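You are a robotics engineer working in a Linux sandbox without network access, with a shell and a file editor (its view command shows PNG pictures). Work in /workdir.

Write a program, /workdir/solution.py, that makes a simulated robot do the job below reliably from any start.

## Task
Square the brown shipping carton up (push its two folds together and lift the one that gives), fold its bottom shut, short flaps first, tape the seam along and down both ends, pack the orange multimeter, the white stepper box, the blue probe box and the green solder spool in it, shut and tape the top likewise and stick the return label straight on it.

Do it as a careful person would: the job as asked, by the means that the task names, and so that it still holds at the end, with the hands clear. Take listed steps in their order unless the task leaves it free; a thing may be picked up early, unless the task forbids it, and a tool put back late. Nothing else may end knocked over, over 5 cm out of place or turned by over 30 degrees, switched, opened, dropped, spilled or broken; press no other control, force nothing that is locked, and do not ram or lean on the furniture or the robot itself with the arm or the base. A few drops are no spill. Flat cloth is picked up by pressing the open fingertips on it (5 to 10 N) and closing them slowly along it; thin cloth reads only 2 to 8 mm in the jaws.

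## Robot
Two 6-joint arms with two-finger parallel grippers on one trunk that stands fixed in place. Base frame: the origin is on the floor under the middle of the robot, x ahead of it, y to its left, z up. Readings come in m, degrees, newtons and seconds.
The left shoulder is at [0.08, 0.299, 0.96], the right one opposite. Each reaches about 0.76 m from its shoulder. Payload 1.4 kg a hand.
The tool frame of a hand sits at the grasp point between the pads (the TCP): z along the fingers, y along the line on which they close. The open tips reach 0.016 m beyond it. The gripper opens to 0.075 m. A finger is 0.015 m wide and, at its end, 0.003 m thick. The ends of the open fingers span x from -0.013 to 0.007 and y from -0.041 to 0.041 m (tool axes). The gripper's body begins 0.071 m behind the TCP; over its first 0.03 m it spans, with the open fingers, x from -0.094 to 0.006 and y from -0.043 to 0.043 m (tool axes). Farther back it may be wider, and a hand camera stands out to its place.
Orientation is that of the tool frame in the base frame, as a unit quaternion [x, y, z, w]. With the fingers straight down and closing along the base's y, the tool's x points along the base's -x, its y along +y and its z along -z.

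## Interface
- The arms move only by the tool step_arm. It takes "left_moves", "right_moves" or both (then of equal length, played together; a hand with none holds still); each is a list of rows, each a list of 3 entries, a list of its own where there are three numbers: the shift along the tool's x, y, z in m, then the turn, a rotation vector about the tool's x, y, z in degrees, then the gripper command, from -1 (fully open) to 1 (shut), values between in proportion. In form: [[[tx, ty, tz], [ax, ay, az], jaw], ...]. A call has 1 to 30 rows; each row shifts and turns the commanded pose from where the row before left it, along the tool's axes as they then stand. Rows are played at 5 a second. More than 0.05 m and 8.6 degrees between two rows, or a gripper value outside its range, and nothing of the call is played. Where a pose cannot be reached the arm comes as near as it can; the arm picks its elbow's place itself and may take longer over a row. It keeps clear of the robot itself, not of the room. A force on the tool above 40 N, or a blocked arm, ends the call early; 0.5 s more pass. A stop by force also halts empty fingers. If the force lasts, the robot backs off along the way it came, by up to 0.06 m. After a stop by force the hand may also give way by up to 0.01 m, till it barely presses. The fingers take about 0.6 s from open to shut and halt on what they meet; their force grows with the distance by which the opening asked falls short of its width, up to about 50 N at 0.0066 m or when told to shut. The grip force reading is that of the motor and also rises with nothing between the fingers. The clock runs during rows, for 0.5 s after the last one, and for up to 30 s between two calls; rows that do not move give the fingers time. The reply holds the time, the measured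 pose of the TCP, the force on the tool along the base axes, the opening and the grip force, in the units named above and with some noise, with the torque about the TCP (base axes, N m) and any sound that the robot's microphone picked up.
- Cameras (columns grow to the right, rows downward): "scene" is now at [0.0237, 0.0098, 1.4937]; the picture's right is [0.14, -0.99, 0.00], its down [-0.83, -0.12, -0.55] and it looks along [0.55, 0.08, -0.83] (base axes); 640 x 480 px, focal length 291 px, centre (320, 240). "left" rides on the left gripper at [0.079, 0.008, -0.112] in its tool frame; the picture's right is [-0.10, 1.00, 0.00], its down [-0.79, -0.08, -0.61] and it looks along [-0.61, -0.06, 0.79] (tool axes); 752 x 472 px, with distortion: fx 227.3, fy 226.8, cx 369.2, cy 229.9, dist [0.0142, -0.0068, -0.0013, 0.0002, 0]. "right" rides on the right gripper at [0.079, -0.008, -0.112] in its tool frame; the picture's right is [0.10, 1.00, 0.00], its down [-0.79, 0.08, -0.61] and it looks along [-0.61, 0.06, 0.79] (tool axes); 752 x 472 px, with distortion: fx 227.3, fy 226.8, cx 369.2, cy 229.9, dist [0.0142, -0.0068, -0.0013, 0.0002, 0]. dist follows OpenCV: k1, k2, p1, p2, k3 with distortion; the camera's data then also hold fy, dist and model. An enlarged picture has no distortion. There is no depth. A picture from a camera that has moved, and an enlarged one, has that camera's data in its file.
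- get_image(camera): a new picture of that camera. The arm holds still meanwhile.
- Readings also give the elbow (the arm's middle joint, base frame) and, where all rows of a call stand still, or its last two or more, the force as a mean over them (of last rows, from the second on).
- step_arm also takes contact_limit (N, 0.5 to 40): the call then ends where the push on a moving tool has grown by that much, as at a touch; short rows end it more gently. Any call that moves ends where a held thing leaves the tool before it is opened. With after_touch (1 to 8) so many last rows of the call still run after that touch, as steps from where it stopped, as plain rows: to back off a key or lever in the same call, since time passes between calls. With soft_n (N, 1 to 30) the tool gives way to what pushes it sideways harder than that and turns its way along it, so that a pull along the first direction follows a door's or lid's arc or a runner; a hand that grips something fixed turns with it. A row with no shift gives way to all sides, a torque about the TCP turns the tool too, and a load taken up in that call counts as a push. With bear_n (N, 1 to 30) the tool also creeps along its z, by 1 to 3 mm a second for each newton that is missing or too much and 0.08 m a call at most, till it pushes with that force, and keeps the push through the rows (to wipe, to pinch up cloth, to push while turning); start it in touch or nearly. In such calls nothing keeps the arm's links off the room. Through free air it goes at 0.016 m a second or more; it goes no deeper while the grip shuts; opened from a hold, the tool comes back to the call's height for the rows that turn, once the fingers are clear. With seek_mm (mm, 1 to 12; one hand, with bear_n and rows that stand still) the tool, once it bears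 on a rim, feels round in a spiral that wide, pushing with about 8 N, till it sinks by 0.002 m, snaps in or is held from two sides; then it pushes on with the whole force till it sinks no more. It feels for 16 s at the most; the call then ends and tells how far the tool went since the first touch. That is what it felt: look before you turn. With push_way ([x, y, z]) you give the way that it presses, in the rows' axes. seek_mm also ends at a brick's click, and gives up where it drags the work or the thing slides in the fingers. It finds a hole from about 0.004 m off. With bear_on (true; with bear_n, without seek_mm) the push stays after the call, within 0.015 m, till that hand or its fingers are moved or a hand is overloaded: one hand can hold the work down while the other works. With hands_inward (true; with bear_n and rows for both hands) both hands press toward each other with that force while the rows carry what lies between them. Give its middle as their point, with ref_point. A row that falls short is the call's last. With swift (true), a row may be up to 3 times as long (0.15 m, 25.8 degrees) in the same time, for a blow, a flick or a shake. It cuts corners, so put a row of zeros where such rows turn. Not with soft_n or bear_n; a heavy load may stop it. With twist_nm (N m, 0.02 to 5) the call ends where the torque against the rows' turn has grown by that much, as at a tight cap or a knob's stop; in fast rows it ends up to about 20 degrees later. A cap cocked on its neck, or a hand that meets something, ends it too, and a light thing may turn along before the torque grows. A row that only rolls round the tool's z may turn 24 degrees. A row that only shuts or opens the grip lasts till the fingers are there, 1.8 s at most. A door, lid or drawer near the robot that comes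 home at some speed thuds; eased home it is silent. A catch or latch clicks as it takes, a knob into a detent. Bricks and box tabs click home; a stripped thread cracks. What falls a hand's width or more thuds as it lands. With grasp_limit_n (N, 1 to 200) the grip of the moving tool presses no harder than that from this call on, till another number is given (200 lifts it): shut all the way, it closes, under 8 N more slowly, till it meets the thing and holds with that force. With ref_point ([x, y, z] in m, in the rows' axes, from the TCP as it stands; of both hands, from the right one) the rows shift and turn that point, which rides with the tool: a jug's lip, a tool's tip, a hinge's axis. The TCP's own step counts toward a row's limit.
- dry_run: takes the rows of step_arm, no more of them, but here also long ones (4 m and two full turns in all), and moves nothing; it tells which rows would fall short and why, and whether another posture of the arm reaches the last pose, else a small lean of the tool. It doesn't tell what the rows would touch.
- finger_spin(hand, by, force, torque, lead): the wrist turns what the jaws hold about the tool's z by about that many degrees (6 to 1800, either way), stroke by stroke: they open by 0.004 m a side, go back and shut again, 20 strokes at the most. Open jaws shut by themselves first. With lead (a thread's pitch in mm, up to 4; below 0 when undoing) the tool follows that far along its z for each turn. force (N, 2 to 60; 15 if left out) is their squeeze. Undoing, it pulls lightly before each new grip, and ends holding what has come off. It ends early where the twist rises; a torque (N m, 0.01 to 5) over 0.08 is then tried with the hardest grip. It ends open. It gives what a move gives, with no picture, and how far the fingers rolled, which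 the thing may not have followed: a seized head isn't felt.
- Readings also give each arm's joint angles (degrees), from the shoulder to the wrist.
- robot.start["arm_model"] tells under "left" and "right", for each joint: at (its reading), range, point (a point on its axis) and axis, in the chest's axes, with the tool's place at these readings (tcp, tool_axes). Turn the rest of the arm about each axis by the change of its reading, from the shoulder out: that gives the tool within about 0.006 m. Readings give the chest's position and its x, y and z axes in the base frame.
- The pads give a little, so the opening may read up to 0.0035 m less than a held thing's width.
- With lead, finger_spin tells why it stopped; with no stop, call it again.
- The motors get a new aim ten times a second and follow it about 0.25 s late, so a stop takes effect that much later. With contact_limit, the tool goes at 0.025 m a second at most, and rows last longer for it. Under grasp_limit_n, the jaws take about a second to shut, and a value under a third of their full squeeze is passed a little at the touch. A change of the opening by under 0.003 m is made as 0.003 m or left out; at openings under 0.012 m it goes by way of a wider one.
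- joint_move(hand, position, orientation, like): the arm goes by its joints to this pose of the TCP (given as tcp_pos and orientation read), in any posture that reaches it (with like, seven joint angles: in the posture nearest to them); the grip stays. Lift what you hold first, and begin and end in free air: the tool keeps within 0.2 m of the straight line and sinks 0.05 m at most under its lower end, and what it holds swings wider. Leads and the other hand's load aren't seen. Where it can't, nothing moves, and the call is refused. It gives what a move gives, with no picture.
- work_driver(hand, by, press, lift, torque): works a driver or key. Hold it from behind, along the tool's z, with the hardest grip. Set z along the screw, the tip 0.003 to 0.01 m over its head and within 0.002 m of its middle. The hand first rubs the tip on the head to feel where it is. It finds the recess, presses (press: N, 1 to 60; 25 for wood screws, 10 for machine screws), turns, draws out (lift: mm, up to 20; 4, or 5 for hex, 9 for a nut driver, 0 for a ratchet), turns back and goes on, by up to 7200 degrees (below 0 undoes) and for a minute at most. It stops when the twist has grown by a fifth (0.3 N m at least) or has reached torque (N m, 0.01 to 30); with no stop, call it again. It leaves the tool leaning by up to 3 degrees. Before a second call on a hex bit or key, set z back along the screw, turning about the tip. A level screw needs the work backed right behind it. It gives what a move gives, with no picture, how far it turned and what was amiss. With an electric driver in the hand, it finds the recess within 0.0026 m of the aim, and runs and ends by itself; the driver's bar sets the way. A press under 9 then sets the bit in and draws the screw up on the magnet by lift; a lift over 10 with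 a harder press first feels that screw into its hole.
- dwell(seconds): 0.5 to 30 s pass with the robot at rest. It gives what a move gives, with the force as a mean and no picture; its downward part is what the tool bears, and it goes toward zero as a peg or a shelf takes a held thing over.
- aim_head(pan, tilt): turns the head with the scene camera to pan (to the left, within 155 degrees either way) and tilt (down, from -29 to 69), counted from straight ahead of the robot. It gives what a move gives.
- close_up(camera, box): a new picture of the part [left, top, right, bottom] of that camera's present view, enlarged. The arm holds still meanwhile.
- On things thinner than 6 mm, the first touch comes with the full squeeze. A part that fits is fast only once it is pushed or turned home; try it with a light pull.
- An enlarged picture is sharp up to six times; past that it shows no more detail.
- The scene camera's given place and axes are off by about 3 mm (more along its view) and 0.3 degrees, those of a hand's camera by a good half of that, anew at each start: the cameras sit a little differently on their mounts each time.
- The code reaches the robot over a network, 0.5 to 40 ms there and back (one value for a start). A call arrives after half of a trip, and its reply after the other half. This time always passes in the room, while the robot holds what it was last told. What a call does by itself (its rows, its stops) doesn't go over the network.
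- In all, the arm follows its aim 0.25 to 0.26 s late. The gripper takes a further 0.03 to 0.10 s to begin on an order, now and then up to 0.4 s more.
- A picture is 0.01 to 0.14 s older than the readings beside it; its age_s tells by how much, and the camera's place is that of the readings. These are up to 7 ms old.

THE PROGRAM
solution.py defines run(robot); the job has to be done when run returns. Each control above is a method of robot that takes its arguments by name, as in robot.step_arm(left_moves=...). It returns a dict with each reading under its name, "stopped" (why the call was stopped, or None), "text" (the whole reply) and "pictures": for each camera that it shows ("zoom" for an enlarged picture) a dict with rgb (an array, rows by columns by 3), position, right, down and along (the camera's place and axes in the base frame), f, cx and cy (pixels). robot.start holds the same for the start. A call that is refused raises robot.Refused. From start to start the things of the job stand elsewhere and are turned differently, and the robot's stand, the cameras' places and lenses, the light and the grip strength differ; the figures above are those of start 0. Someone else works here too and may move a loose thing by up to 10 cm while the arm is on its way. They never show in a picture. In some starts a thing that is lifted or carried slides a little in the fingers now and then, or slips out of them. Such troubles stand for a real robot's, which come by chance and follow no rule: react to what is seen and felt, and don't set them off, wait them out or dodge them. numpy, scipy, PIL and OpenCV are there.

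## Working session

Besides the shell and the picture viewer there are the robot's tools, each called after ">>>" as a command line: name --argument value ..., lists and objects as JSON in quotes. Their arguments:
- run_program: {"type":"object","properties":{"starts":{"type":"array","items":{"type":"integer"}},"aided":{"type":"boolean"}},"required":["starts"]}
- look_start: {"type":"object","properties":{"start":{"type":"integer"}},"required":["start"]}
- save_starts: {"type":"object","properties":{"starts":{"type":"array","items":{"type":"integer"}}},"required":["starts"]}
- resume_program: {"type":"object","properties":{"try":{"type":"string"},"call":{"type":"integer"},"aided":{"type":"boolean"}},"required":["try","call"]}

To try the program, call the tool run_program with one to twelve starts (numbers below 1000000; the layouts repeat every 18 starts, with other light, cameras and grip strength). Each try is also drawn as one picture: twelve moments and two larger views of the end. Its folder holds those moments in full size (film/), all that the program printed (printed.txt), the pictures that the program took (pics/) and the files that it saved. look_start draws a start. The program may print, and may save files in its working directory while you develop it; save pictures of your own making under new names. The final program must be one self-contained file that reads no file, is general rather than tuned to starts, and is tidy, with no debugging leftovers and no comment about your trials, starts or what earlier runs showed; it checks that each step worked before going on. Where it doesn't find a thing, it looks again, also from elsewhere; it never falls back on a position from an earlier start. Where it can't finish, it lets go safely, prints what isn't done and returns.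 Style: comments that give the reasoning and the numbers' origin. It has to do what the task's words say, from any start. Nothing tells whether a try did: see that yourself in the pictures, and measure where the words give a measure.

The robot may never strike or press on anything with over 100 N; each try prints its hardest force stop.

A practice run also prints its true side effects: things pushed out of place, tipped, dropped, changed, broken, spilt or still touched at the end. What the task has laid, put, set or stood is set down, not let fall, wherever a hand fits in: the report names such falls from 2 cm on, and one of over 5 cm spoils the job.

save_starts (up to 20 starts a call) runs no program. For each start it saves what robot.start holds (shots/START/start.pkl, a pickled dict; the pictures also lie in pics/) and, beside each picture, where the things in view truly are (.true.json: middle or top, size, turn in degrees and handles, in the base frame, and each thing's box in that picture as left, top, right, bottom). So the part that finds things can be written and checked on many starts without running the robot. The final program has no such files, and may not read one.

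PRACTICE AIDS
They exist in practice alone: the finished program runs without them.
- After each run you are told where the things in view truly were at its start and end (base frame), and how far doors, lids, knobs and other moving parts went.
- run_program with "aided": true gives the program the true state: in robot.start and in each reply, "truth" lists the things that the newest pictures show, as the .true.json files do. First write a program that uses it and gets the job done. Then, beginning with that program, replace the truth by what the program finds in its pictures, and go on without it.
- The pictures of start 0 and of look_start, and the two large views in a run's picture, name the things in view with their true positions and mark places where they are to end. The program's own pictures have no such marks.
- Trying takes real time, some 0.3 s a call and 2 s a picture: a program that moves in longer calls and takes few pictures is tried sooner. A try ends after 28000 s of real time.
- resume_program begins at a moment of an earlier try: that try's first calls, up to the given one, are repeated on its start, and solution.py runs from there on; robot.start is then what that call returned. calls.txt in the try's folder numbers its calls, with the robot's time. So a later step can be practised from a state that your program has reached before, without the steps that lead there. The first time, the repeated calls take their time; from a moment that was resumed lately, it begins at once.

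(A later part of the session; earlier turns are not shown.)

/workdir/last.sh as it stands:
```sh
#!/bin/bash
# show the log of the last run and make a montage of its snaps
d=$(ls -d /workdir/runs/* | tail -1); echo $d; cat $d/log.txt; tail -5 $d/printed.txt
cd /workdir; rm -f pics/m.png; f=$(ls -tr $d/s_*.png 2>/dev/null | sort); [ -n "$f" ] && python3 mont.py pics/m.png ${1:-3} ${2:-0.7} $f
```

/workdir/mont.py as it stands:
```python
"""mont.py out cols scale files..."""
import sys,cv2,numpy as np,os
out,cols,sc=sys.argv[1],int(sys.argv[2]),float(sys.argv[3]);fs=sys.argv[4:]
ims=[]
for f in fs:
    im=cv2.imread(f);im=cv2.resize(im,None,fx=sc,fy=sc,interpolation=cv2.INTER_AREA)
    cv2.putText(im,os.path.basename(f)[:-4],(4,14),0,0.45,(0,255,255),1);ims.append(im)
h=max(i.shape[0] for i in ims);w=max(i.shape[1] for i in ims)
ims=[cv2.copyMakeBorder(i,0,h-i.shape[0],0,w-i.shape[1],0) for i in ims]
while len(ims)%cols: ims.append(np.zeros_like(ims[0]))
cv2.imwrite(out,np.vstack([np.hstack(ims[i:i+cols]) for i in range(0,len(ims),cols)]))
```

>>> resume_program --try "054_start0" --call 224 --aided true

```text
start 0: the program ran to its end; ended at 272 s after 54 calls; force stops 0; side effects: none; picture: runs/057_start0/film.png
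truly, at the start (base frame, m): brown shipping carton middle [0.487, 0.125, 0.742], turned -90.0 degrees; orange multimeter middle [0.372, 0.333, 0.755], turned 164.0 degrees; brown shipping carton inside top [0.447, 0.125, 0.818], turned -90.0 degrees; white stepper box middle [0.362, 0.445, 0.759], turned -40.0 degrees; blue probe box middle [0.495, 0.316, 0.752], turned -167.0 degrees; green solder spool middle [0.492, -0.36, 0.754], turned -75.0 degrees; return label middle [0.597, 0.36, 0.815], turned -90.0 degrees; brown shipping carton back bottom flap middle [0.403, -0.025, 0.751], turned to 0.0 degrees (shut 90.0, open 0.0); brown shipping carton left bottom flap middle [0.407, 0.16, 0.748], turned to 0.0 degrees (shut 90.0, open 0.0); brown shipping carton front bottom flap middle [0.403, 0.125, 0.742], turned to 0.0 degrees (shut 90.0, open 0.0); brown shipping carton back wall middle [0.487, -0.025, 0.751], turned to 178.0 degrees (shut 90.0, open 0.0); brown shipping carton left wall middle [0.487, 0.16, 0.748], turned to 2.0 degrees (shut 90.0, open 0.0); brown shipping carton left top flap middle [0.567, 0.16, 0.748], turned to 0.0 degrees (shut 90.0, open 0.0); brown shipping carton back top flap middle [0.571, -0.025, 0.751], turned to 0.0 degrees (shut 90.0, open 0.0); white sleeve middle [0.399, 0.586, 0.762], turned 90.0 degrees; label feeder middle [0.623, 0.36, 0.777], turned -90.0 degrees
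truly, at the end (base frame, m): brown shipping carton middle [0.422, -0.164, 0.861], turned -8.0 degrees; orange multimeter middle [0.372, 0.333, 0.755], turned 164.0 degrees; brown shipping carton inside top [0.434, -0.089, 0.901], turned -8.0 degrees; white stepper box middle [0.362, 0.445, 0.759], turned -40.0 degrees; blue probe box middle [0.495, 0.316, 0.752], turned -167.0 degrees; green solder spool middle [0.492, -0.36, 0.754], turned -75.0 degrees; return label middle [0.597, 0.36, 0.815], turned -90.0 degrees; brown shipping carton back bottom flap middle [0.448, -0.035, 0.939], turned to 34.8 degrees (shut 90.0, open 0.0); brown shipping carton right bottom flap middle [0.51, -0.098, 0.904], turned to 88.4 degrees (shut 90.0, open 0.0); brown shipping carton front bottom flap middle [0.422, -0.165, 0.945], turned to -0.7 degrees (shut 90.0, open 0.0); brown shipping carton back wall middle [0.451, -0.013, 0.861], turned to 92.6 degrees (shut 90.0, open 0.0); brown shipping carton left bottom flap middle [0.363, -0.08, 0.909], turned to 81.7 degrees (shut 90.0, open 0.0); brown shipping carton back top flap middle [0.451, -0.015, 0.778], turned to 2.0 degrees (shut 90.0, open 0.0); brown shipping carton right wall middle [0.547, -0.105, 0.861], turned to 87.4 degrees (shut 90.0, open 0.0); brown shipping carton left wall middle [0.326, -0.073, 0.861], turned to 87.4 degrees (shut 90.0, open 0.0); brown shipping carton left top flap middle [0.326, -0.073, 0.782], turned to 0.0 degrees (shut 90.0, open 0.0)
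truly, parts that move: brown shipping carton back bottom flap turns from 90 (shut) to 0 (open) degrees: 0 at the start, 0 to 72.2 on the way, 34.8 at the end; brown shipping carton left bottom flap turns from 90 (shut) to 0 (open) degrees: 0 at the start, 0 to 87.9 on the way, 81.7 at the end; brown shipping carton front bottom flap turns from 90 (shut) to 0 (open) degrees: 0 at the start, -15.9 to 4.4 on the way, -0.7 at the end; brown shipping carton back wall turns from 90 (shut) to 0 (open) degrees: 178 at the start, 91.5 to 178 on the way, 92.6 at the end; brown shipping carton left wall turns from 90 (shut) to 0 (open) degrees: 2 at the start, 2 to 88.5 on the way, 87.4 at the end; brown shipping carton left top flap turns from 90 (shut) to 0 (open) degrees: 0 at the start, 0 to 0 on the way, 0 at the end; brown shipping carton back top flap turns from 90 (shut) to 0 (open) degrees: 0 at the start, -4.2 to 2 on the way, 2 at the end; brown shipping carton right bottom flap turns from 90 (shut) to 0 (open) degrees: 88.7 at the start, 87.2 to 89.3 on the way, 88.4 at the end
```

```bash
cd /workdir && ./last.sh 3 0.75
```

```text
/workdir/runs/057_start0
65 [226] l: p[0.4502 0.0562 0.9209] miss[-2.  -0.1 -4.1] F[ 0.8  2.2 10.6] w0.0025
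 227 ([0.354, -0.056, 0.861], -79.0, 90) lbf=87 lw=87 kbf=64 fbf=-2 kw=93 rbf=89 ktf=2 rw=87
80 [228] l: p[0.4468 0.0562 0.9198] miss[-2.1  0.5  5.4] F[-1.2  7.1 21.9] w0.0033
 229 ([0.357, -0.055, 0.861], -80.0, 86) lbf=88 lw=88 kbf=72 fbf=-16 kw=92 rbf=89 ktf=2 ftf=-9
   seen [ 0.446  -0.0423] 12.9 {'far': 35} 0.91
   true 236 ([0.367, -0.06, 0.861], -77.0, 90) 
   seen [ 0.4495 -0.032 ] 55.5 {'far': 68} 0.88
   true 249 ([0.397, -0.095, 0.863], -35.0, 90) lbf=83 lw=88 kbf=34 fbf=-1 kw=92 rbf=87
45 [256] l: p[0.4635 0.0546 0.9471] miss[3.  2.4 3.4] F[1.3 3.5 5. ] w0.0495
 257 ([0.396, -0.095, 0.863], -36.0, 90) lbf=83 lw=88 kbf=36 kw=92 rbf=87
60 [258] l: p[0.4574 0.0454 0.9352] miss[ 1.4 -0.2  1.5] F[1.6 3.3 7.1] w0.0495
 259 ([0.396, -0.096, 0.863], -36.0, 90) lbf=86 lw=88 kbf=55 kw=92 rbf=88
90 [260] l: p[0.4691 0.0547 0.9127] miss[17.7 15.7  3.4] F[ 2.   3.1 10.9] w0.0496
 261 ([0.388, -0.1, 0.861], -37.0, 90) lbf=88 lw=87 kbf=58 kw=93 rbf=89 ktf=-4 ftf=3
   seen [ 0.4575 -0.0484] 86.8 {} 0.4
   true 268 ([0.421, -0.178, 0.861], -9.0, 90) lbf=82 lw=87 kbf=34 kw=92 rbf=88
near margins [6, 8, 16, 23]
15 [272] r: p[ 0.451  -0.0976  0.9889] miss[-1.9 27.6 10.9] F[-11.   -2.3  -3.6] w0.0
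 273 ([0.421, -0.178, 0.861], -9.0, 90) lbf=82 lw=87 kbf=34 kw=93 rbf=88 ftf=2
30 [274] r: p[ 0.4519 -0.079   0.9825] miss[-1.9 29.7  7.1] F[-10.2  -2.7  -3.8] w0.0
 275 ([0.421, -0.178, 0.861], -9.0, 90) lbf=82 lw=87 kbf=34 kw=93 rbf=88 ftf=2
60 [276] r: p[ 0.4542 -0.072   0.9467] miss[-1.  11.8 -7.4] F[ 3.4 -1.8  3.6] w0.0
 277 ([0.422, -0.164, 0.861], -8.0, 90) lbf=82 lw=87 kbf=35 kw=93 rbf=88 ktf=2 ftf=1
FAILED front bottom flap
Failed: front bottom flap
```

View /workdir/pics/m.png

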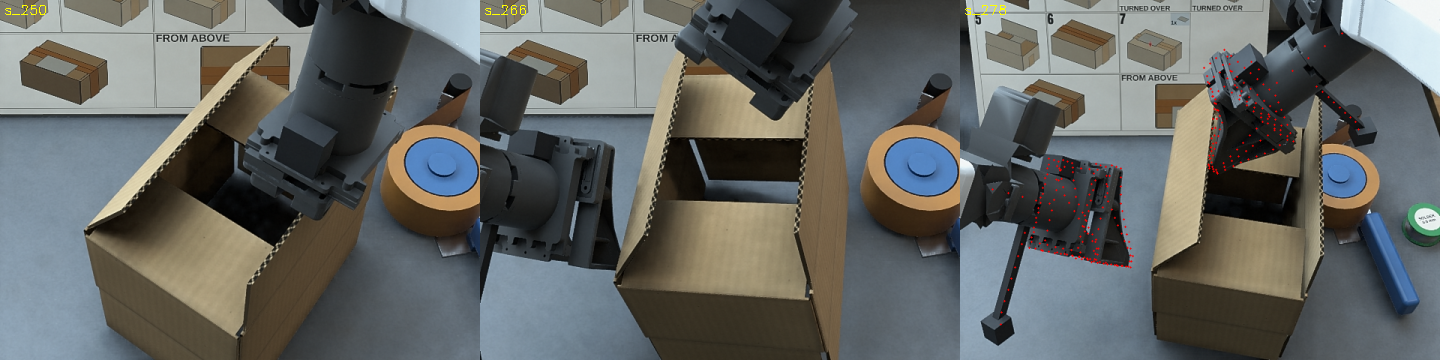

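```bash
cd /workdir && ls && wc -l src/*.py exp/flib.py exp/tlib.py exp/gunlib.py && cat src/kin.py src/rig.py
```

```text
b.sh
boxfit.py
build.py
dev.py
exp
fitm.py
fitm2.py
handview.py
kin_test.py
last.sh
lay.py
match.py
mont.py
o0.txt
o1.txt
pfit.py
pics
runs
sfm.py
shots
solution.py
src
src_old1
start0
stiff.py
t1.py
t10.py
t11.py
t12.py
t13.py
t14.py
t2.py
t3.py
t4.py
t5.py
t6.py
t7.py
t8.py
t9.py
truthtab.py
world.py
   60 src/body.py
  109 src/calib.py
   61 src/carton.py
   72 src/devkit.py
   40 src/flaps.py
  118 src/kin.py
  238 src/rig.py
  110 src/sight.py
   42 exp/flib.py
   32 exp/tlib.py
   26 exp/gunlib.py
  908 total
from dataclasses import dataclass, replace
from itertools import product

import cv2
import numpy as np
from scipy.spatial.transform import Rotation

AHEAD, LEFT, UP = np.eye(3)
SIDE = {"left": 1.0, "right": -1.0}


def vec(*values):
    return np.array(values, float)


def unit(v):
    return np.asarray(v, float) / np.linalg.norm(v)


def rot(axis, degrees):
    return Rotation.from_rotvec(unit(axis) * np.radians(degrees)).as_matrix()


def rotvec(R):
    return np.degrees(Rotation.from_matrix(R).as_rotvec())


def wrap(angle, period=360.0):
    return (angle + period / 2) % period - period / 2


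def pose(p=(0, 0, 0), R=None):
    T = np.eye(4)
    T[:3, 3] = p
    if R is not None:
        T[:3, :3] = R
    return T


def inv(T):
    return pose(-T[:3, :3].T @ T[:3, 3], T[:3, :3].T)


def apply(T, points):
    return np.asarray(points, float) @ T[:3, :3].T + T[:3, 3]


def shifted(T, shift):
    return pose(shift) @ T


def axes(z, x):
    """Tool axes with the fingers along z and the camera's side (+x) as near to x as may be."""
    z = unit(z)
    x = unit(np.asarray(x, float) - z * (z @ np.asarray(x, float)))
    return np.column_stack([x, np.cross(z, x), z])


def blend(A, B, s):
    turn = Rotation.from_matrix(A[:3, :3].T @ B[:3, :3]).as_rotvec()
    return pose(A[:3, 3] + s * (B[:3, 3] - A[:3, 3]), A[:3, :3] @ Rotation.from_rotvec(turn * s).as_matrix())


# Link lengths and joint ranges, read from robot.start["arm_model"] (the same for both arms).
UPPER_ARM, FOREARM, FOREARM_RISE, WRIST_LINK, HAND, HAND_OFFSET = 0.264, 0.245, 0.060, 0.074, 0.1663, 0.044
SHOULDER_Z, YAW_AXIS_X, YAW_AXIS_Y, SHOULDER_AHEAD = 0.96, 0.06, 0.30, 0.02
JOINT_LOW = vec(-148, -88, 2, -88, 2, -118)
JOINT_HIGH = vec(173, 118, 175, 88, 178, 118)


def links(hand, q):
    """Frames of the six joints (each after its turn) and of the tool, for joint angles q."""
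    s = SIDE[hand]
    steps = [((YAW_AXIS_X, s * YAW_AXIS_Y, SHOULDER_Z), (0, 0, -s), q[0]),
             ((SHOULDER_AHEAD, 0, 0), (0, 1, 0), q[1]),
             ((0, 0, UPPER_ARM), (0, 1, 0), q[2] - 90),
             ((FOREARM, 0, FOREARM_RISE), (0, 1, 0), q[3]),
             ((WRIST_LINK, 0, 0), (0, 0, s), q[4] - 90),
             ((0, 0, 0), (-s, 0, 0), q[5])]
    T, frames = np.eye(4), []
    for offset, axis, angle in steps:
        T = T @ pose(offset, rot(axis, angle))
        frames.append(T)
    frames.append(T @ pose((HAND, 0, -HAND_OFFSET), axes((1, 0, 0), (0, 0, -1))))
    return frames


def solve_joints(hand, T):
    """Joint angles (elbow up) for a tool pose, and their least distance from a limit in degrees."""
    s = SIDE[hand]
    R = T[:3, :3]
    wrist = apply(T, (-HAND_OFFSET, 0, -HAND)) - vec(YAW_AXIS_X, s * YAW_AXIS_Y, SHOULDER_Z)
    yaw = np.degrees(np.arctan2(wrist[1], wrist[0]))
    back = rot(UP, -yaw)
    z = back @ R[:, 2]
    pitch = np.degrees(np.arctan2(-z[2], z[0]))
    pitch += 360 * (pitch < -120)
    swing = np.degrees(np.arcsin(np.clip(z[1], -1, 1)))
    x = (rot((0, 1, 0), pitch) @ rot(UP, swing)).T @ back @ R[:, 0]
    roll = np.degrees(np.arctan2(x[1], -x[2]))
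    ahead = np.hypot(*wrist[:2]) - SHOULDER_AHEAD - WRIST_LINK * np.cos(np.radians(pitch))
    above = wrist[2] + WRIST_LINK * np.sin(np.radians(pitch))
    fore, reach = np.hypot(FOREARM, FOREARM_RISE), np.hypot(ahead, above)
    cos_elbow = (reach ** 2 - UPPER_ARM ** 2 - fore ** 2) / (2 * UPPER_ARM * fore)
    bend = np.arccos(np.clip(cos_elbow, -1, 1))
    q2 = np.degrees(np.arctan2(ahead, above) - np.arctan2(fore * np.sin(bend), UPPER_ARM + fore * np.cos(bend)))
    q3 = np.degrees(bend + np.arctan2(FOREARM_RISE, FOREARM))
    q = vec(-s * yaw, q2, q3, pitch - q2 - q3 + 90, 90 + s * swing, -s * roll)
    stretch = np.degrees(bend) - 15 if cos_elbow < 1 else -15 - 1000 * (reach - UPPER_ARM - fore)
    return q, min(np.min(q - JOINT_LOW), np.min(JOINT_HIGH - q), stretch)


def joint_torques(hand, q, point, force):
    """The torque at each joint (N m) that makes the tool exert a force at a point given in the tool frame."""
    frames, s = links(hand, q), SIDE[hand]
    at = apply(frames[-1], point)
    own_axes = ((0, 0, -s), (0, 1, 0), (0, 1, 0), (0, 1, 0), (0, 0, s), (-s, 0, 0))
    return np.array([(T[:3, :3] @ axis) @ np.cross(at - T[:3, 3], force) for T, axis in zip(frames, own_axes)])
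from kin import *

HANDS = ("left", "right")
OPEN, SHUT = -1.0, 1.0
MAX_OPENING = 0.075
TABLE = 0.74

# Joint friction leaves each motor this many degrees short of its command; the gears' play loses a little more.
DEAD_BAND = vec(0.5, 1.5, 1.0, 1.35, 0.9, 0.8)
SAG = vec(0, -0.25, -0.2, 0, 0, 0)
STIFFNESS = np.radians(vec(80, 80, 80, 10, 10, 10))  # N m per degree
TIP = vec(0, 0, 0.016)
PLAY = vec(0.2, 0.07, 0.03, 0.05, 0.08, 0.06)


def jaw_for(width):
    return float(np.clip(1 - 2 * width / MAX_OPENING, -1, 1))


class Failed(Exception):
    """A step that cannot be finished."""


class Camera:
    """A picture with its pinhole model (the lens distortion is taken out)."""

    def __init__(self, picture):
        self.rgb = np.ascontiguousarray(picture["rgb"])
        self.K = np.array([[picture["f"], 0, picture["cx"] - 0.5], [0, picture.get("fy", picture["f"]), picture["cy"] - 0.5], [0, 0, 1.0]])
        if picture.get("dist") is not None and np.any(picture["dist"]):
            self.rgb = cv2.undistort(self.rgb, self.K, np.asarray(picture["dist"], float))
        R = np.column_stack([picture["right"], picture["down"], picture["along"]])
        self.T = pose(picture["position"], Rotation.from_matrix(R).as_matrix())

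    def project(self, points):
        c = apply(inv(self.T), points) @ self.K.T
        return c[..., :2] / np.maximum(c[..., 2:], 1e-6)

    def own_rays(self, pixels):
        pixels = np.asarray(pixels, float)
        rays = np.concatenate([pixels, np.ones(pixels.shape[:-1] + (1,))], -1) @ np.linalg.inv(self.K).T
        return rays / np.linalg.norm(rays, axis=-1, keepdims=True)

    def rays(self, pixels):
        return self.own_rays(pixels) @ self.T[:3, :3].T

    def on_plane(self, pixels, point, normal=UP):
        rays = self.rays(pixels)
        return self.T[:3, 3] + rays * (((np.asarray(point) - self.T[:3, 3]) @ normal) / (rays @ normal))[..., None]

    def at_height(self, pixels, z):
        return self.on_plane(pixels, (0, 0, z))


def small_pose(x):
    """A pose from a shift (m) and a rotation vector (degrees)."""
    return pose(x[:3], Rotation.from_rotvec(np.radians(x[3:6])).as_matrix())


class Arm:
    """One arm: its errors (found by calibrate) and what it was last told."""

    def __init__(self, hand, aim):
        self.hand = hand
        self.zero, self.base, self.mount = np.zeros(6), np.zeros(3), np.eye(4)
        self.aim, self.goal, self.jaw = aim, aim, OPEN
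        self.heading, self.trim = np.zeros(6), np.zeros(6)
        self.push, self.push_at, self.weight, self.weight_at, self.bend = np.zeros(3), TIP, 0.0, TIP, np.zeros(6)

    def true_pose(self, q, heading):
        return pose(self.base) @ links(self.hand, q + self.zero - PLAY * heading)[-1]

    def joints_for(self, T):
        return solve_joints(self.hand, pose(-self.base) @ T)[0] - self.zero

    def margin(self, T):
        """Degrees that the tightest joint has to spare at this true pose."""
        q, spare = solve_joints(self.hand, pose(-self.base) @ T)
        q = q - self.zero
        return min(spare + 6, np.min(q - JOINT_LOW), np.min(JOINT_HIGH - q))

    def command_for(self, T, push):
        """The pose to command so that the tool comes to rest at T: each joint is led by its dead band."""
        q = self.joints_for(T)
        change = q - self.joints_for(self.goal)
        self.heading = np.clip(self.heading + change / 0.15, -1, 1)
        self.trim = self.trim * np.exp(-np.abs(change).max() / 30)
        self.goal, self.push = T, push
        torque = joint_torques(self.hand, q, self.push_at, self.push) + joint_torques(self.hand, q, self.weight_at, self.weight * UP)
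        self.bend = torque / STIFFNESS
        q = q + (DEAD_BAND + PLAY) * self.heading + SAG + self.bend + self.trim
        return links(self.hand, np.clip(q, JOINT_LOW + 0.5, JOINT_HIGH - 0.5))[-1]


class Rig:
    """The robot, moved and read in true base-frame poses."""

    def __init__(self, robot):
        self.robot, self.reply = robot, robot.start
        self.arm = {h: Arm(h, self.read(h)) for h in HANDS}
        self.head_mount, self.offset = np.eye(4), np.zeros(3)

    def read(self, hand):
        return pose(self.reply[hand + "_tcp_pos"], Rotation.from_quat(self.reply[hand + "_orientation"]).as_matrix())

    def joints(self, hand):
        return np.array(self.reply[hand + "_joint angles"])[[0, 1, 3, 4, 5, 6]]

    def lag(self, hand):
        return solve_joints(hand, self.arm[hand].aim)[0] - self.joints(hand)

    def at(self, hand):
        """Where the tool truly is."""
        q = solve_joints(hand, self.read(hand))[0]
        return self.arm[hand].true_pose((q + self.joints(hand)) / 2, np.tanh(2 * self.lag(hand) / DEAD_BAND))

    def goal(self, hand):
        return self.arm[hand].goal

    def force(self, hand):
        return np.array(self.reply.get(hand + "_mean force", self.reply[hand + "_wrist_force"]))

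    def width(self, hand):
        return self.reply[hand + "_width"]

    def move(self, paths, jaws=None, speed=0.03, turn=6.0, push=None, **options):
        """Move each hand straight through its poses (equally many), speed metres and turn degrees a row at most."""
        paths = {h: [p] if np.ndim(p) == 2 else list(p) for h, p in paths.items()}
        for h, jaw in (jaws or {}).items():
            self.arm[h].jaw = jaw
        fine, shares = self.subdivide({h: [self.goal(h)] + paths[h] for h in paths}, speed, turn)
        aims = {}
        for h in paths:
            arm, count = self.arm[h], len(paths[h])
            wanted = np.asarray((push or {}).get(h, arm.push), float)
            pushes = np.linspace(arm.push, wanted, count + 1) if wanted.ndim == 1 else np.vstack([arm.push, wanted])
            pushes = np.column_stack([np.interp(shares, range(count + 1), part) for part in pushes.T])
            aims[h] = [arm.aim] + [arm.command_for(T, force) for T, force in zip(fine[h], pushes)]
        rows = self.subdivide(aims, 0.049, 8.4)[0]
        for first in range(0, len(next(iter(rows.values()))), 30):
            moves = {}
            for h in rows:
                arm = self.arm[h]
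                moves[h + "_moves"] = []
                for T in rows[h][first:first + 30]:
                    step, arm.aim = inv(arm.aim) @ T, T
                    moves[h + "_moves"].append([step[:3, 3].tolist(), rotvec(step[:3, :3]).tolist(), arm.jaw])
            self.reply = self.robot.step_arm(**moves, **options)
            if self.reply["stopped"]:
                for h in rows:
                    self.restart(h)
                return False
        return True

    @staticmethod
    def subdivide(paths, speed, turn):
        fine, shares = {h: [] for h in paths}, []
        for k in range(1, len(next(iter(paths.values())))):
            gaps = [inv(path[k - 1]) @ path[k] for path in paths.values()]
            count = max(max(np.linalg.norm(g[:3, 3]) / speed, np.linalg.norm(rotvec(g[:3, :3])) / turn) for g in gaps)
            count = max(1, int(np.ceil(count - 1e-6)))
            for h, path in paths.items():
                fine[h] += [blend(path[k - 1], path[k], (i + 1) / count) for i in range(count)]
            shares += [k - 1 + (i + 1) / count for i in range(count)]
        return fine, shares

    def restart(self, hand):
        """After a stop the robot goes on from where the tool stands."""
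        arm = self.arm[hand]
        arm.aim = self.read(hand)
        arm.goal, arm.heading, arm.trim, arm.push = self.at(hand), np.zeros(6), np.zeros(6), np.zeros(3)

    def reach(self, paths, jaws=None, within=0.0015, **options):
        """Move as above, ease to a halt, and trim the commands until the tools stand at their goals."""
        paths = {h: [self.goal(h)] + ([p] if np.ndim(p) == 2 else list(p)) for h, p in paths.items()}
        length = max(max(np.linalg.norm(p[-1][:3, 3] - p[-2][:3, 3]) for p in paths.values()), 1e-6)
        ease = [1 - left / length for left in (0.025, 0.01, 0.003) if left < 0.8 * length] + [1, 1]
        if not self.move({h: p[1:-1] + [blend(p[-2], p[-1], s) for s in ease] for h, p in paths.items()}, jaws, **options):
            return False
        return self.settle(*paths, within=within)

    def settle(self, *hands, within=0.0015, tries=3):
        for _ in range(tries):
            off = [h for h in hands if np.linalg.norm(self.at(h)[:3, 3] - self.goal(h)[:3, 3]) > within]
            if not off:
                break
            for h in off:
                arm = self.arm[h]
                miss = arm.joints_for(arm.goal) - arm.joints_for(self.at(h))
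                # A joint that has to go on gets its miss added; one that has to turn back first crosses its dead band.
                lag, far = self.lag(h) - SAG - arm.bend, np.abs(miss) > 0.1
                onward = lag * np.sign(miss) > 0.6 * DEAD_BAND
                change = np.where(far, np.where(onward, miss, miss + 0.9 * DEAD_BAND * np.sign(miss) - lag), 0)
                heading = np.where(far, np.sign(miss), arm.heading)
                arm.trim = np.clip(arm.trim + change - (DEAD_BAND + PLAY) * (heading - arm.heading), -3, 3)
                arm.heading = heading
            if not self.move({h: [self.goal(h)] * 3 for h in off}):
                return False
        return True

    def swing(self, hand, T):
        """A long way through free air, by the joints."""
        arm = self.arm[hand]
        arm.trim = np.zeros(6)
        aim = arm.command_for(T, np.zeros(3))
        self.reply = self.robot.joint_move(hand=hand, position=aim[:3, 3].tolist(), orientation=Rotation.from_matrix(aim[:3, :3]).as_quat().tolist(),
                                           like=np.insert(arm.joints_for(T), 2, 0.0).tolist())
        arm.aim = aim
        if self.reply["stopped"]:
            self.restart(hand)

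    def shift_frame(self, shift):
        """Count all places from now on as this much farther along the base's axes."""
        self.offset = self.offset + shift
        for arm in self.arm.values():
            arm.base, arm.goal = arm.base + shift, pose(shift) @ arm.goal

    def grip(self, hand, jaw, **options):
        self.move({hand: [self.goal(hand)] * 3}, {hand: jaw}, **options)
        return self.width(hand)

    def look(self, name, box=None):
        """A picture, or an enlarged part of it, with the camera's true pose."""
        if box is None:
            cam = Camera(self.robot.get_image(camera=name)["pictures"][name])
        else:
            cam = Camera(self.robot.close_up(camera=name, box=[int(round(v)) for v in box])["pictures"]["zoom"])
        if name == "scene":
            cam.T = pose(self.offset) @ cam.T @ self.head_mount
        else:
            cam.T = self.at(name) @ inv(self.read(name)) @ cam.T @ self.arm[name].mount
        return cam


def tool(tip, along, camera_side=(-1, 0, -1), lead=0.016):
    """The tool pose that puts the fingertips (lead beyond the TCP) at tip, pointing along."""
    R = axes(along, camera_side)
    return pose(np.asarray(tip, float) - lead * R[:, 2], R)
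```

```bash
cd /workdir && cat src/carton.py src/flaps.py exp/tlib.py exp/flib.py exp/e29.py src/devkit.py b.sh last.sh
```

```text
from body import *

# The carton, measured to the middle of its card: half length, half width, wall height, flap length, card thickness.
HALF_L, HALF_W, WALL, FLAP, CARD = 0.1115, 0.0768, 0.091, 0.076, 0.0035
# The short flaps hinge one card lower than the long ones.
SHORT_DROP = 0.004
# Each wall and its flap are named by where they stand; this is the way out of the carton there.
OUT = {"far": AHEAD, "near": -AHEAD, "left": LEFT, "right": -LEFT}


@dataclass
class Carton:
    """The carton as a tube that may shear. Its frame T lies in the middle of the rim that is being worked on, with y
    along the seam and z out of that end: upwards, or towards the robot while it lies on its near wall."""
    x: float
    y: float
    yaw: float
    skew: float = 0.0  # degrees from square; below 0 the far wall stands to the right of the near one
    lying: bool = False
    under: float = 0.0  # the flaps of the other end; a flap is at 0 in line with its wall and at 90 when shut
    far: float = 0.0
    near: float = 0.0
    left: float = 0.0
    right: float = 0.0

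    @property
    def T(self):
        if self.lying:
            height = CARD / 2 + HALF_W * np.cos(np.radians(self.skew))
            return pose((self.x, self.y, TABLE + height), rot(UP, self.yaw) @ rot(LEFT, -90)) @ pose(WALL / 2 * UP)
        return pose((self.x, self.y, TABLE + WALL + (CARD / 2 if self.under else FLAP)), rot(UP, self.yaw))

    def way(self, x=0.0, y=0.0, z=0.0):
        return self.T[:3, :3] @ vec(x, y, z)

    def flap(self, name, angle=0.0):
        """A frame in the middle of the hinge with z along the flap, in the carton's own axes where the flap is upright."""
        shear, out = rot(UP, self.skew), OUT[name]
        hinge = pose(HALF_W * shear @ out) if out[0] else pose(HALF_L * out - SHORT_DROP * UP, shear)
        return self.T @ hinge @ pose(R=rot(np.cross(out, UP), angle))

    def on_flap(self, name, angle, r, off=0.0, along=0.0):
        """The point r from the hinge, off the flap's middle plane outwards, and along the hinge from its middle."""
        return apply(self.flap(name, angle), r * UP + off * OUT[name] + along * np.abs(np.cross(UP, OUT[name])))

    def blocks(self):
        blocks = []
        for name, out in OUT.items():
            flat = vec(CARD, 2 * HALF_L, 0) if out[0] else vec(2 * HALF_W, CARD, 0)
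            drop, slots = (0.0, -0.009 * LEFT) if out[0] else (SHORT_DROP, -0.009 * AHEAD)
            lower_hinge = self.flap(name) @ pose((2 * drop - WALL) * UP, rot(np.cross(out, UP), 180 - self.under))
            blocks += [Block(name + " wall", self.flap(name) @ pose((drop - WALL / 2) * UP), flat + (WALL - 2 * drop) * UP),
                       Block(name + " flap", self.flap(name, getattr(self, name)) @ pose(FLAP / 2 * UP), flat + slots + FLAP * UP),
                       Block(name + " lower flap", lower_hinge @ pose(FLAP / 2 * UP), flat + slots + FLAP * UP)]
        return blocks


def leaning(frame, tip, toward_y, toward_x=0.0, roll=0.0, own=TIP):
    """A hand over tip (a base-frame point) with its jaws along the frame's x and its camera towards y, then rolled and leant."""
    R = frame[:3, :3] @ rot(LEFT, toward_x) @ rot(AHEAD, -toward_y) @ axes(-UP, LEFT) @ rot(UP, roll)
    return pose(np.asarray(tip, float) - R @ own, R)
from sight import *


def other(hand):
    return "left" if hand == "right" else "right"


def pinch(rig, hand, T, back, opening=0.04):
    """Come in along back with open jaws and shut them on the card at T; True if they hold it."""
    rig.arm[hand].push_at = TIP
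    rig.swing(hand, shifted(T, back + 0.03 * UP))
    rig.move({hand: shifted(T, back)}, {hand: jaw_for(opening)})
    rig.reach({hand: T}, speed=0.02)
    rig.grip(hand, SHUT)
    return rig.grip(hand, SHUT) > 0.0015


def let_go(rig, hand, back, opening=0.03):
    rig.move({hand: [rig.goal(hand)] * 2}, push={hand: np.zeros(3)})
    rig.grip(hand, jaw_for(opening))
    rig.move({hand: shifted(rig.goal(hand), back)}, speed=0.02)


def crease_force(name, angle):
    """What a fingertip 0.06 m from the hinge has to push with; a crease is stiffest just before it breaks."""
    if name in ("far", "near"):
        return np.interp(angle, (0, 15, 30, 60, 90), (0, 7, 8, 5, 4))
    return 4.2 * min(1, angle / 12)


def push_flap(rig, box, hand, name, finger, angles, forces=None):
    """Take a flap through these angles with a fingertip, while the other hand pushes back as hard."""
    holder = other(hand)
    forces = [crease_force(name, a) for a in angles] if forces is None else forces
    # The push stays flatter than the flap's normal, so that friction never drags the fingertip down to the hinge.
    slopes = np.interp(angles, (0, 30, 60, 90, 180), (-5, 8, 45, 90, 180))
    pushes = np.array([-force * box.flap(name, slope)[:3, :3] @ OUT[name] for slope, force in zip(slopes, forces)])
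    bearing = rig.arm[holder].push * UP
    return rig.move({hand: [finger(a) for a in angles], holder: [rig.goal(holder)] * len(angles)}, speed=0.008,
                    push={hand: pushes, holder: bearing - pushes * (1, 1, 0)})
def frame(x,y,yaw): return pose((x,y,0.738),rot(UP,yaw))
def tbox(g):
    g.look('scene');T={k[len('brown shipping carton '):] or 'front wall':t for k,t in g.robot.truth.items() if t['n']==g.robot.n and k.startswith('brown')}
    return T
def tlog(g,label=''):
    T=tbox(g);f=T.get('front wall')
    log(label,g.robot.n,f and (f['centre'],f['yaw'],f['tilt']),' '.join(''.join(w[0] if w!='back' else 'k' for w in k.split())+f"={t['now']:.0f}" for k,t in T.items() if 'now' in t and abs(t['now'])>1))
    return T
def true_box(g):
    """standing box's frame from the truth, in calibrated coordinates"""
    T=tbox(g);f=T['front wall'];yaw=wrap(f['yaw']+90,180)
    c=np.array(f['centre'])+rot(UP,f['yaw']+90)@vec(0.0768,0,0)
    return frame(c[0]-0.005,c[1],yaw)
def flaps(g):
    T=tbox(g);return {k:t['now'] for k,t in T.items() if 'now' in t}
def need(ok,what):
    if not ok: log('FAILED',what);raise Failed(what)
def see(g,box,*loose):
    box,a=see_carton(g,box,*loose);log('   seen',np.array([box.x,box.y]),round(box.yaw,1),{k:round(float(getattr(box,k))) for k in loose},round(a,2));tlog(g,'   true');return box
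def pic(g,box,half=0.2,dots=False):
    c=look_at(g,box.T[:3,3] if isinstance(box,Carton) else box,half)
    if dots:
        for h in HANDS:
            for p in c.project(apply(g.at(h),hand_balls(h,g.width(h))[:,:3])): cv2.circle(c.rgb,tuple(np.round(p).astype(int).tolist()),1,(255,0,0),-1)
    cv2.imwrite(f's_{g.robot.n}.png',c.rgb[...,::-1]);json.dump(dict(K=c.K.tolist(),T=c.T.tolist()),open(f's_{g.robot.n}.json','w'))
def resume(robot,run,name):
    g,st=restore(robot,run,name)
    if not hasattr(g,'clutter'):
        o=g.overview=Camera.__new__(Camera);o.rgb,o.K,o.T,g.clutter=pickle.load(open('/workdir/start0/clutter.pkl','rb'))
    return g,st
def keep(g,name,st,box):
    checkpoint(name,g,dict(st,box=box.__dict__))
def steps(g,box,h,name,finger,seqs,key):
    log(name,'margins',[round(g.arm[h].margin(finger(s[-1]))) for s in seqs])
    for s in seqs:
        push_flap(g,box,h,name,finger,s);show(g,s[-1],[h]);T=tlog(g)
        if key in T and s[-1]>40 and T[key]['now']<s[-1]-35: pic(g,box,dots=True);need(False,key)
def corner(box,a,lean=62,y=0.082,r=0.035):
    return leaning(box.flap('far',a),box.on_flap('far',a,r,0,y),lean)
def short(g,box,h,key):
    s=SIDE[h]
    f=lambda a,off=0.006:leaning(box.T,box.on_flap(h,a,np.interp(a,(0,45,90),(0.056,0.066,0.06)),off,0.055),s*32,-20,90-90*s)
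    g.swing(h,shifted(f(0,0.035),0.05*UP));g.reach({h:f(0,0.025)},{h:SHUT});g.move({h:f(0,0.008)},speed=0.008)
    steps(g,box,h,h,f,((0,7,15,22,30),(45,60),(75,90,105,122)),key)
    push_flap(g,box,h,h,f,(100,75,55),(2,0,0));g.move({h:shifted(g.goal(h),box.way(0,0.03*s,0.07))})
    return replace(box,**{h:62})
def carry(g,h,box,to,lift=0.008):
    own=inv(box.T)@g.goal(h);g.move({h:[g.goal(h)]*2},push={h:vec(0,0,0)})
    g.move({h:[shifted(box.T@own,lift*UP),shifted(to.T@own,lift*UP),to.T@own]},speed=0.008,turn=3);g.settle(h);return to
def shut_flaps(g,box,st,end):
    box=see(g,box,'skew')
    need(pinch(g,'right',leaning(box.T,box.on_flap('far',0,0.048,0,-0.035),-50,0,180),0.06*UP),'far pinch')
    box=see(g,box,'skew');pic(g,box,0.12,True)
    box=short(g,box,'left',f'left {end} flap')
    box=see(g,box,'skew')
    need(pinch(g,'left',corner(box,0),box.way(0,0.05,0.03)),'corner');let_go(g,'right',0.07*UP)
    box=carry(g,'left',box,replace(box,x=0.43,y=-0.04,yaw=10))
    box=see(g,box,'skew')
    box=short(g,box,'right',f'right {end} flap')
    keep(g,'short',st,box)
    bridge(g,box,st,end)
def bridge(g,box,st,end):
    box=see(g,box,'skew')
    B=lambda z:leaning(box.T,apply(box.T,(-0.027,0.056,z)),-40,own=vec(-0.008,0,0.016))
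    log('bridge margin',g.arm['right'].margin(B(0)),g.arm['right'].margin(B(0.1)))
    g.arm['right'].push_at=vec(-0.05,0,-0.02)
    g.swing('right',B(0.12));g.reach({'right':B(0.05)})
    g.move({'right':[B(-0.008)]*3},speed=0.008,push={'right':-6*UP});show(g,'bridged');tlog(g);pic(g,box,0.13,True)
    g.move({'left':[corner(box,0)]*2},push={'left':-5*UP})
    for seq in ((8,15,22,30),(40,50)):
        g.move({'left':[corner(box,a) for a in seq]},speed=0.008,turn=4);show(g,seq[-1]);tlog(g)
    pic(g,box,0.13)
    g.move({'right':[B(0.02),shifted(B(0.13),box.way(-0.015))]},speed=0.012,push={'right':vec(0,0,0)});tlog(g,'trapped');pic(g,box,0.13)
    keep(g,'trapped',st,replace(box,far=50,left=88,right=88))
Z=vec(0,0,0)
def long_flaps(g,box,st,end):
    g.swing('right',parked('right'))
    for seq in ((58,65),(72,80)):
        g.move({'left':[corner(box,a) for a in seq]},speed=0.008,turn=4);show(g,seq[-1],['left']);tlog(g)
    g.move({'left':[corner(box,a) for a in (65,50,40)]},speed=0.01,push={'left':Z})
    let_go(g,'left',box.way(0,0.05,0.02),0.02);g.swing('left',parked('left'));box=see(g,replace(box,far=40),'far')
    need(pinch(g,'right',leaning(box.T,box.on_flap('near',0,0.045,0,-0.0),-15,0,180),0.06*UP),'near pinch')
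    box=carry(g,'right',box,replace(box,x=0.445,y=-0.03,yaw=55));box=see(g,box,'far');pic(g,box,0.15)
    own=vec(0,-0.026,0.016);g.arm['left'].push_at=own
    f=lambda a,off=0.004:leaning(box.T,box.on_flap('far',a,0.045,off,0.03),50,np.interp(a,(0,90),(10,25)),0,own)
    g.swing('left',shifted(f(35,0.025),0.06*UP));g.reach({'left':f(35,0.02)},{'left':jaw_for(0.05)})
    for s,F in (((35,45),(0,1.5)),((60,),(4,)),((75,90),(6,7))):
        push_flap(g,box,'left','far',f,s,F);show(g,s[-1],['left']);tlog(g)
    g.move({'left':[g.goal('left')]*2},push={'left':-12*UP});let_go(g,'right',0.07*UP);pic(g,box,0.15)
    box=see(g,replace(box,far=90))
    f=lambda a,off=0.005:leaning(box.T,box.on_flap('near',a,np.interp(a,(0,45,90),(0.058,0.066,0.058)),off,0.0),-12,-45,-90)
    g.arm['right'].push_at=TIP
    g.swing('right',shifted(f(0,0.035),0.05*UP));g.reach({'right':f(0,0.025)},{'right':SHUT});g.move({'right':f(0,0.008)},speed=0.008)
    steps(g,box,'right','near',f,((0,7,15),(22,30),(45,60),(75,90)),f'front {end} flap');pic(g,box,0.15)
    keep(g,'both',st,replace(box,near=90))
def trial(robot):
    g,st=resume(robot,'054_start0','trapped');box=Carton(**st['box'])
    box=long_flaps(g,box,st,'bottom')
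from rig import *
import pickle, os, json, time
np.set_printoptions(precision=4, suppress=True, linewidth=170)
LOG = []
def log(*a):
    with open('log.txt', 'a') as f:
        print(*[np.round(x, 4) if isinstance(x, (float, np.floating)) else x for x in a], file=f)
class Counted:
    def __init__(self, robot, n=0):
        self._r, self.n, self.start, self.Refused, self.truth = robot, n, robot.start, robot.Refused, {}
        self._note(robot.start)
    def _note(self, r):
        for t in r.get('truth', []) or []: self.truth[t['name']] = dict(t, n=self.n)
    def __getattr__(self, name):
        f = getattr(self._r, name)
        def call(**kw):
            self.n += 1
            r = f(**kw); self._note(r)
            if r.get('stopped'): log('  STOPPED call', self.n, name, r['stopped'])
            t = r.get('text', '')
            for line in t.split('\n'):
                if any(w in line.lower() for w in ('sound', 'short', 'heard', 'left the')) and name != 'dry_run': log('  NOTE call', self.n, line[:300])
            return r
        return call
def checkpoint(name, rig, state=None):
    robot, rig.robot = rig.robot, None
    pickle.dump(dict(n=robot.n, rig={k: v for k, v in rig.__dict__.items() if k not in ('arm', 'full', 'overview')}, overview=rig.overview.__dict__, arms={h: a.__dict__ for h, a in rig.arm.items()}, state=state), open(f'ck_{name}.pkl', 'wb'))
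    rig.robot = robot
    log('CHECKPOINT', name, 'call', robot.n, 't', rig.reply['t'])
def restore(robot, run, name):
    d = pickle.load(open(f'/workdir/runs/{run}/ck_{name}.pkl', 'rb'))
    rig = Rig.__new__(Rig); rig.__dict__.update(d['rig']); rig.robot = Counted(robot, d['n']); rig.arm = {}
    for h, a in d['arms'].items():
        rig.arm[h] = Arm(h, a['aim']); rig.arm[h].__dict__.update(a)
    if 'full' in (d['state'] or {}):
        rig.full = Camera.__new__(Camera); rig.full.K, rig.full.T = d['state']['full']
    if not hasattr(rig, 'offset'):
        rig.offset = np.zeros(3); rig.shift_frame(vec(0.005, 0, 0.002)); rig.grey = vec(68, 76, 83)
    if 'overview' in d: rig.overview = Camera.__new__(Camera); rig.overview.__dict__.update(d['overview'])
    return rig, d['state']
def snap(rig, name, centre=None, half=110, cam='scene'):
    if centre is None: c = rig.look(cam)
    else:
        u, v = rig.full.project(centre) if cam == 'scene' else centre
        u = np.clip(u, half, 640 - half); v = np.clip(v, half * .75, 480 - half * .75)
        c = rig.look(cam, (u - half, v - half * .75, u + half, v + half * .75))
    cv2.imwrite(f's_{name}.png', c.rgb[..., ::-1]); json.dump(dict(K=c.K.tolist(), T=c.T.tolist()), open(f's_{name}.json', 'w'))
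    return c
def show(rig, label, hands=HANDS):
    log(label, f'[{rig.robot.n}]', *[f"{h[0]}: p{rig.at(h)[:3,3]} miss{((rig.at(h)[:3,3]-rig.goal(h)[:3,3])*1000).round(1)} F{rig.force(h)} w{rig.width(h)}" for h in hands])
def angles(rig):
    T = rig.robot.truth
    o = ''
    for k, t in T.items():
        if t['n'] != rig.robot.n: continue
        if 'now' in t: o += ''.join(w[0] for w in k.split()[3:]).upper() + ('k' if 'back' in k else '') + f"={t['now']:.0f} "
        elif k == 'brown shipping carton' or 'gun' in k: o += f"{k.split()[-1]}{t['centre']} yaw{t['yaw']} tilt{t['tilt']} "
    log('   truth', o)
def rec(rig, hands=HANDS):
    with open('rec.pkl', 'ab') as f:
        for h in hands:
            pickle.dump(dict(h=h, aim=rig.arm[h].aim, q=rig.joints(h), read=rig.read(h), F=rig.force(h), M=np.array(rig.reply[h + '_ft_torque']), mean=h + '_mean force' in rig.reply), f)
def hsnap(rig, name, hand, point, half=60):
    """close-up of a world point with a hand camera"""
    c = rig.look(hand); u, v = c.project(point)
    u = np.clip(u, half, 752 - half); v = np.clip(v, half * .628, 472 - half * .628)
    c = rig.look(hand, (u - half, v - half * .628, u + half, v + half * .628))
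    cv2.imwrite(f's_{name}.png', c.rgb[..., ::-1]); json.dump(dict(K=c.K.tolist(), T=c.T.tolist()), open(f's_{name}.json', 'w'))
    return c
def run(robot):
    try: trial(robot)
    except Failed as e: log('Failed:', e)
#!/bin/bash
cd /workdir; python3 build.py kin rig calib body carton sight flaps devkit exp/tlib.py "$@"
#!/bin/bash
# show the log of the last run and make a montage of its snaps
d=$(ls -d /workdir/runs/* | tail -1); echo $d; cat $d/log.txt; tail -5 $d/printed.txt
cd /workdir; rm -f pics/m.png; f=$(ls -tr $d/s_*.png 2>/dev/null | sort); [ -n "$f" ] && python3 mont.py pics/m.png ${1:-3} ${2:-0.7} $f
```

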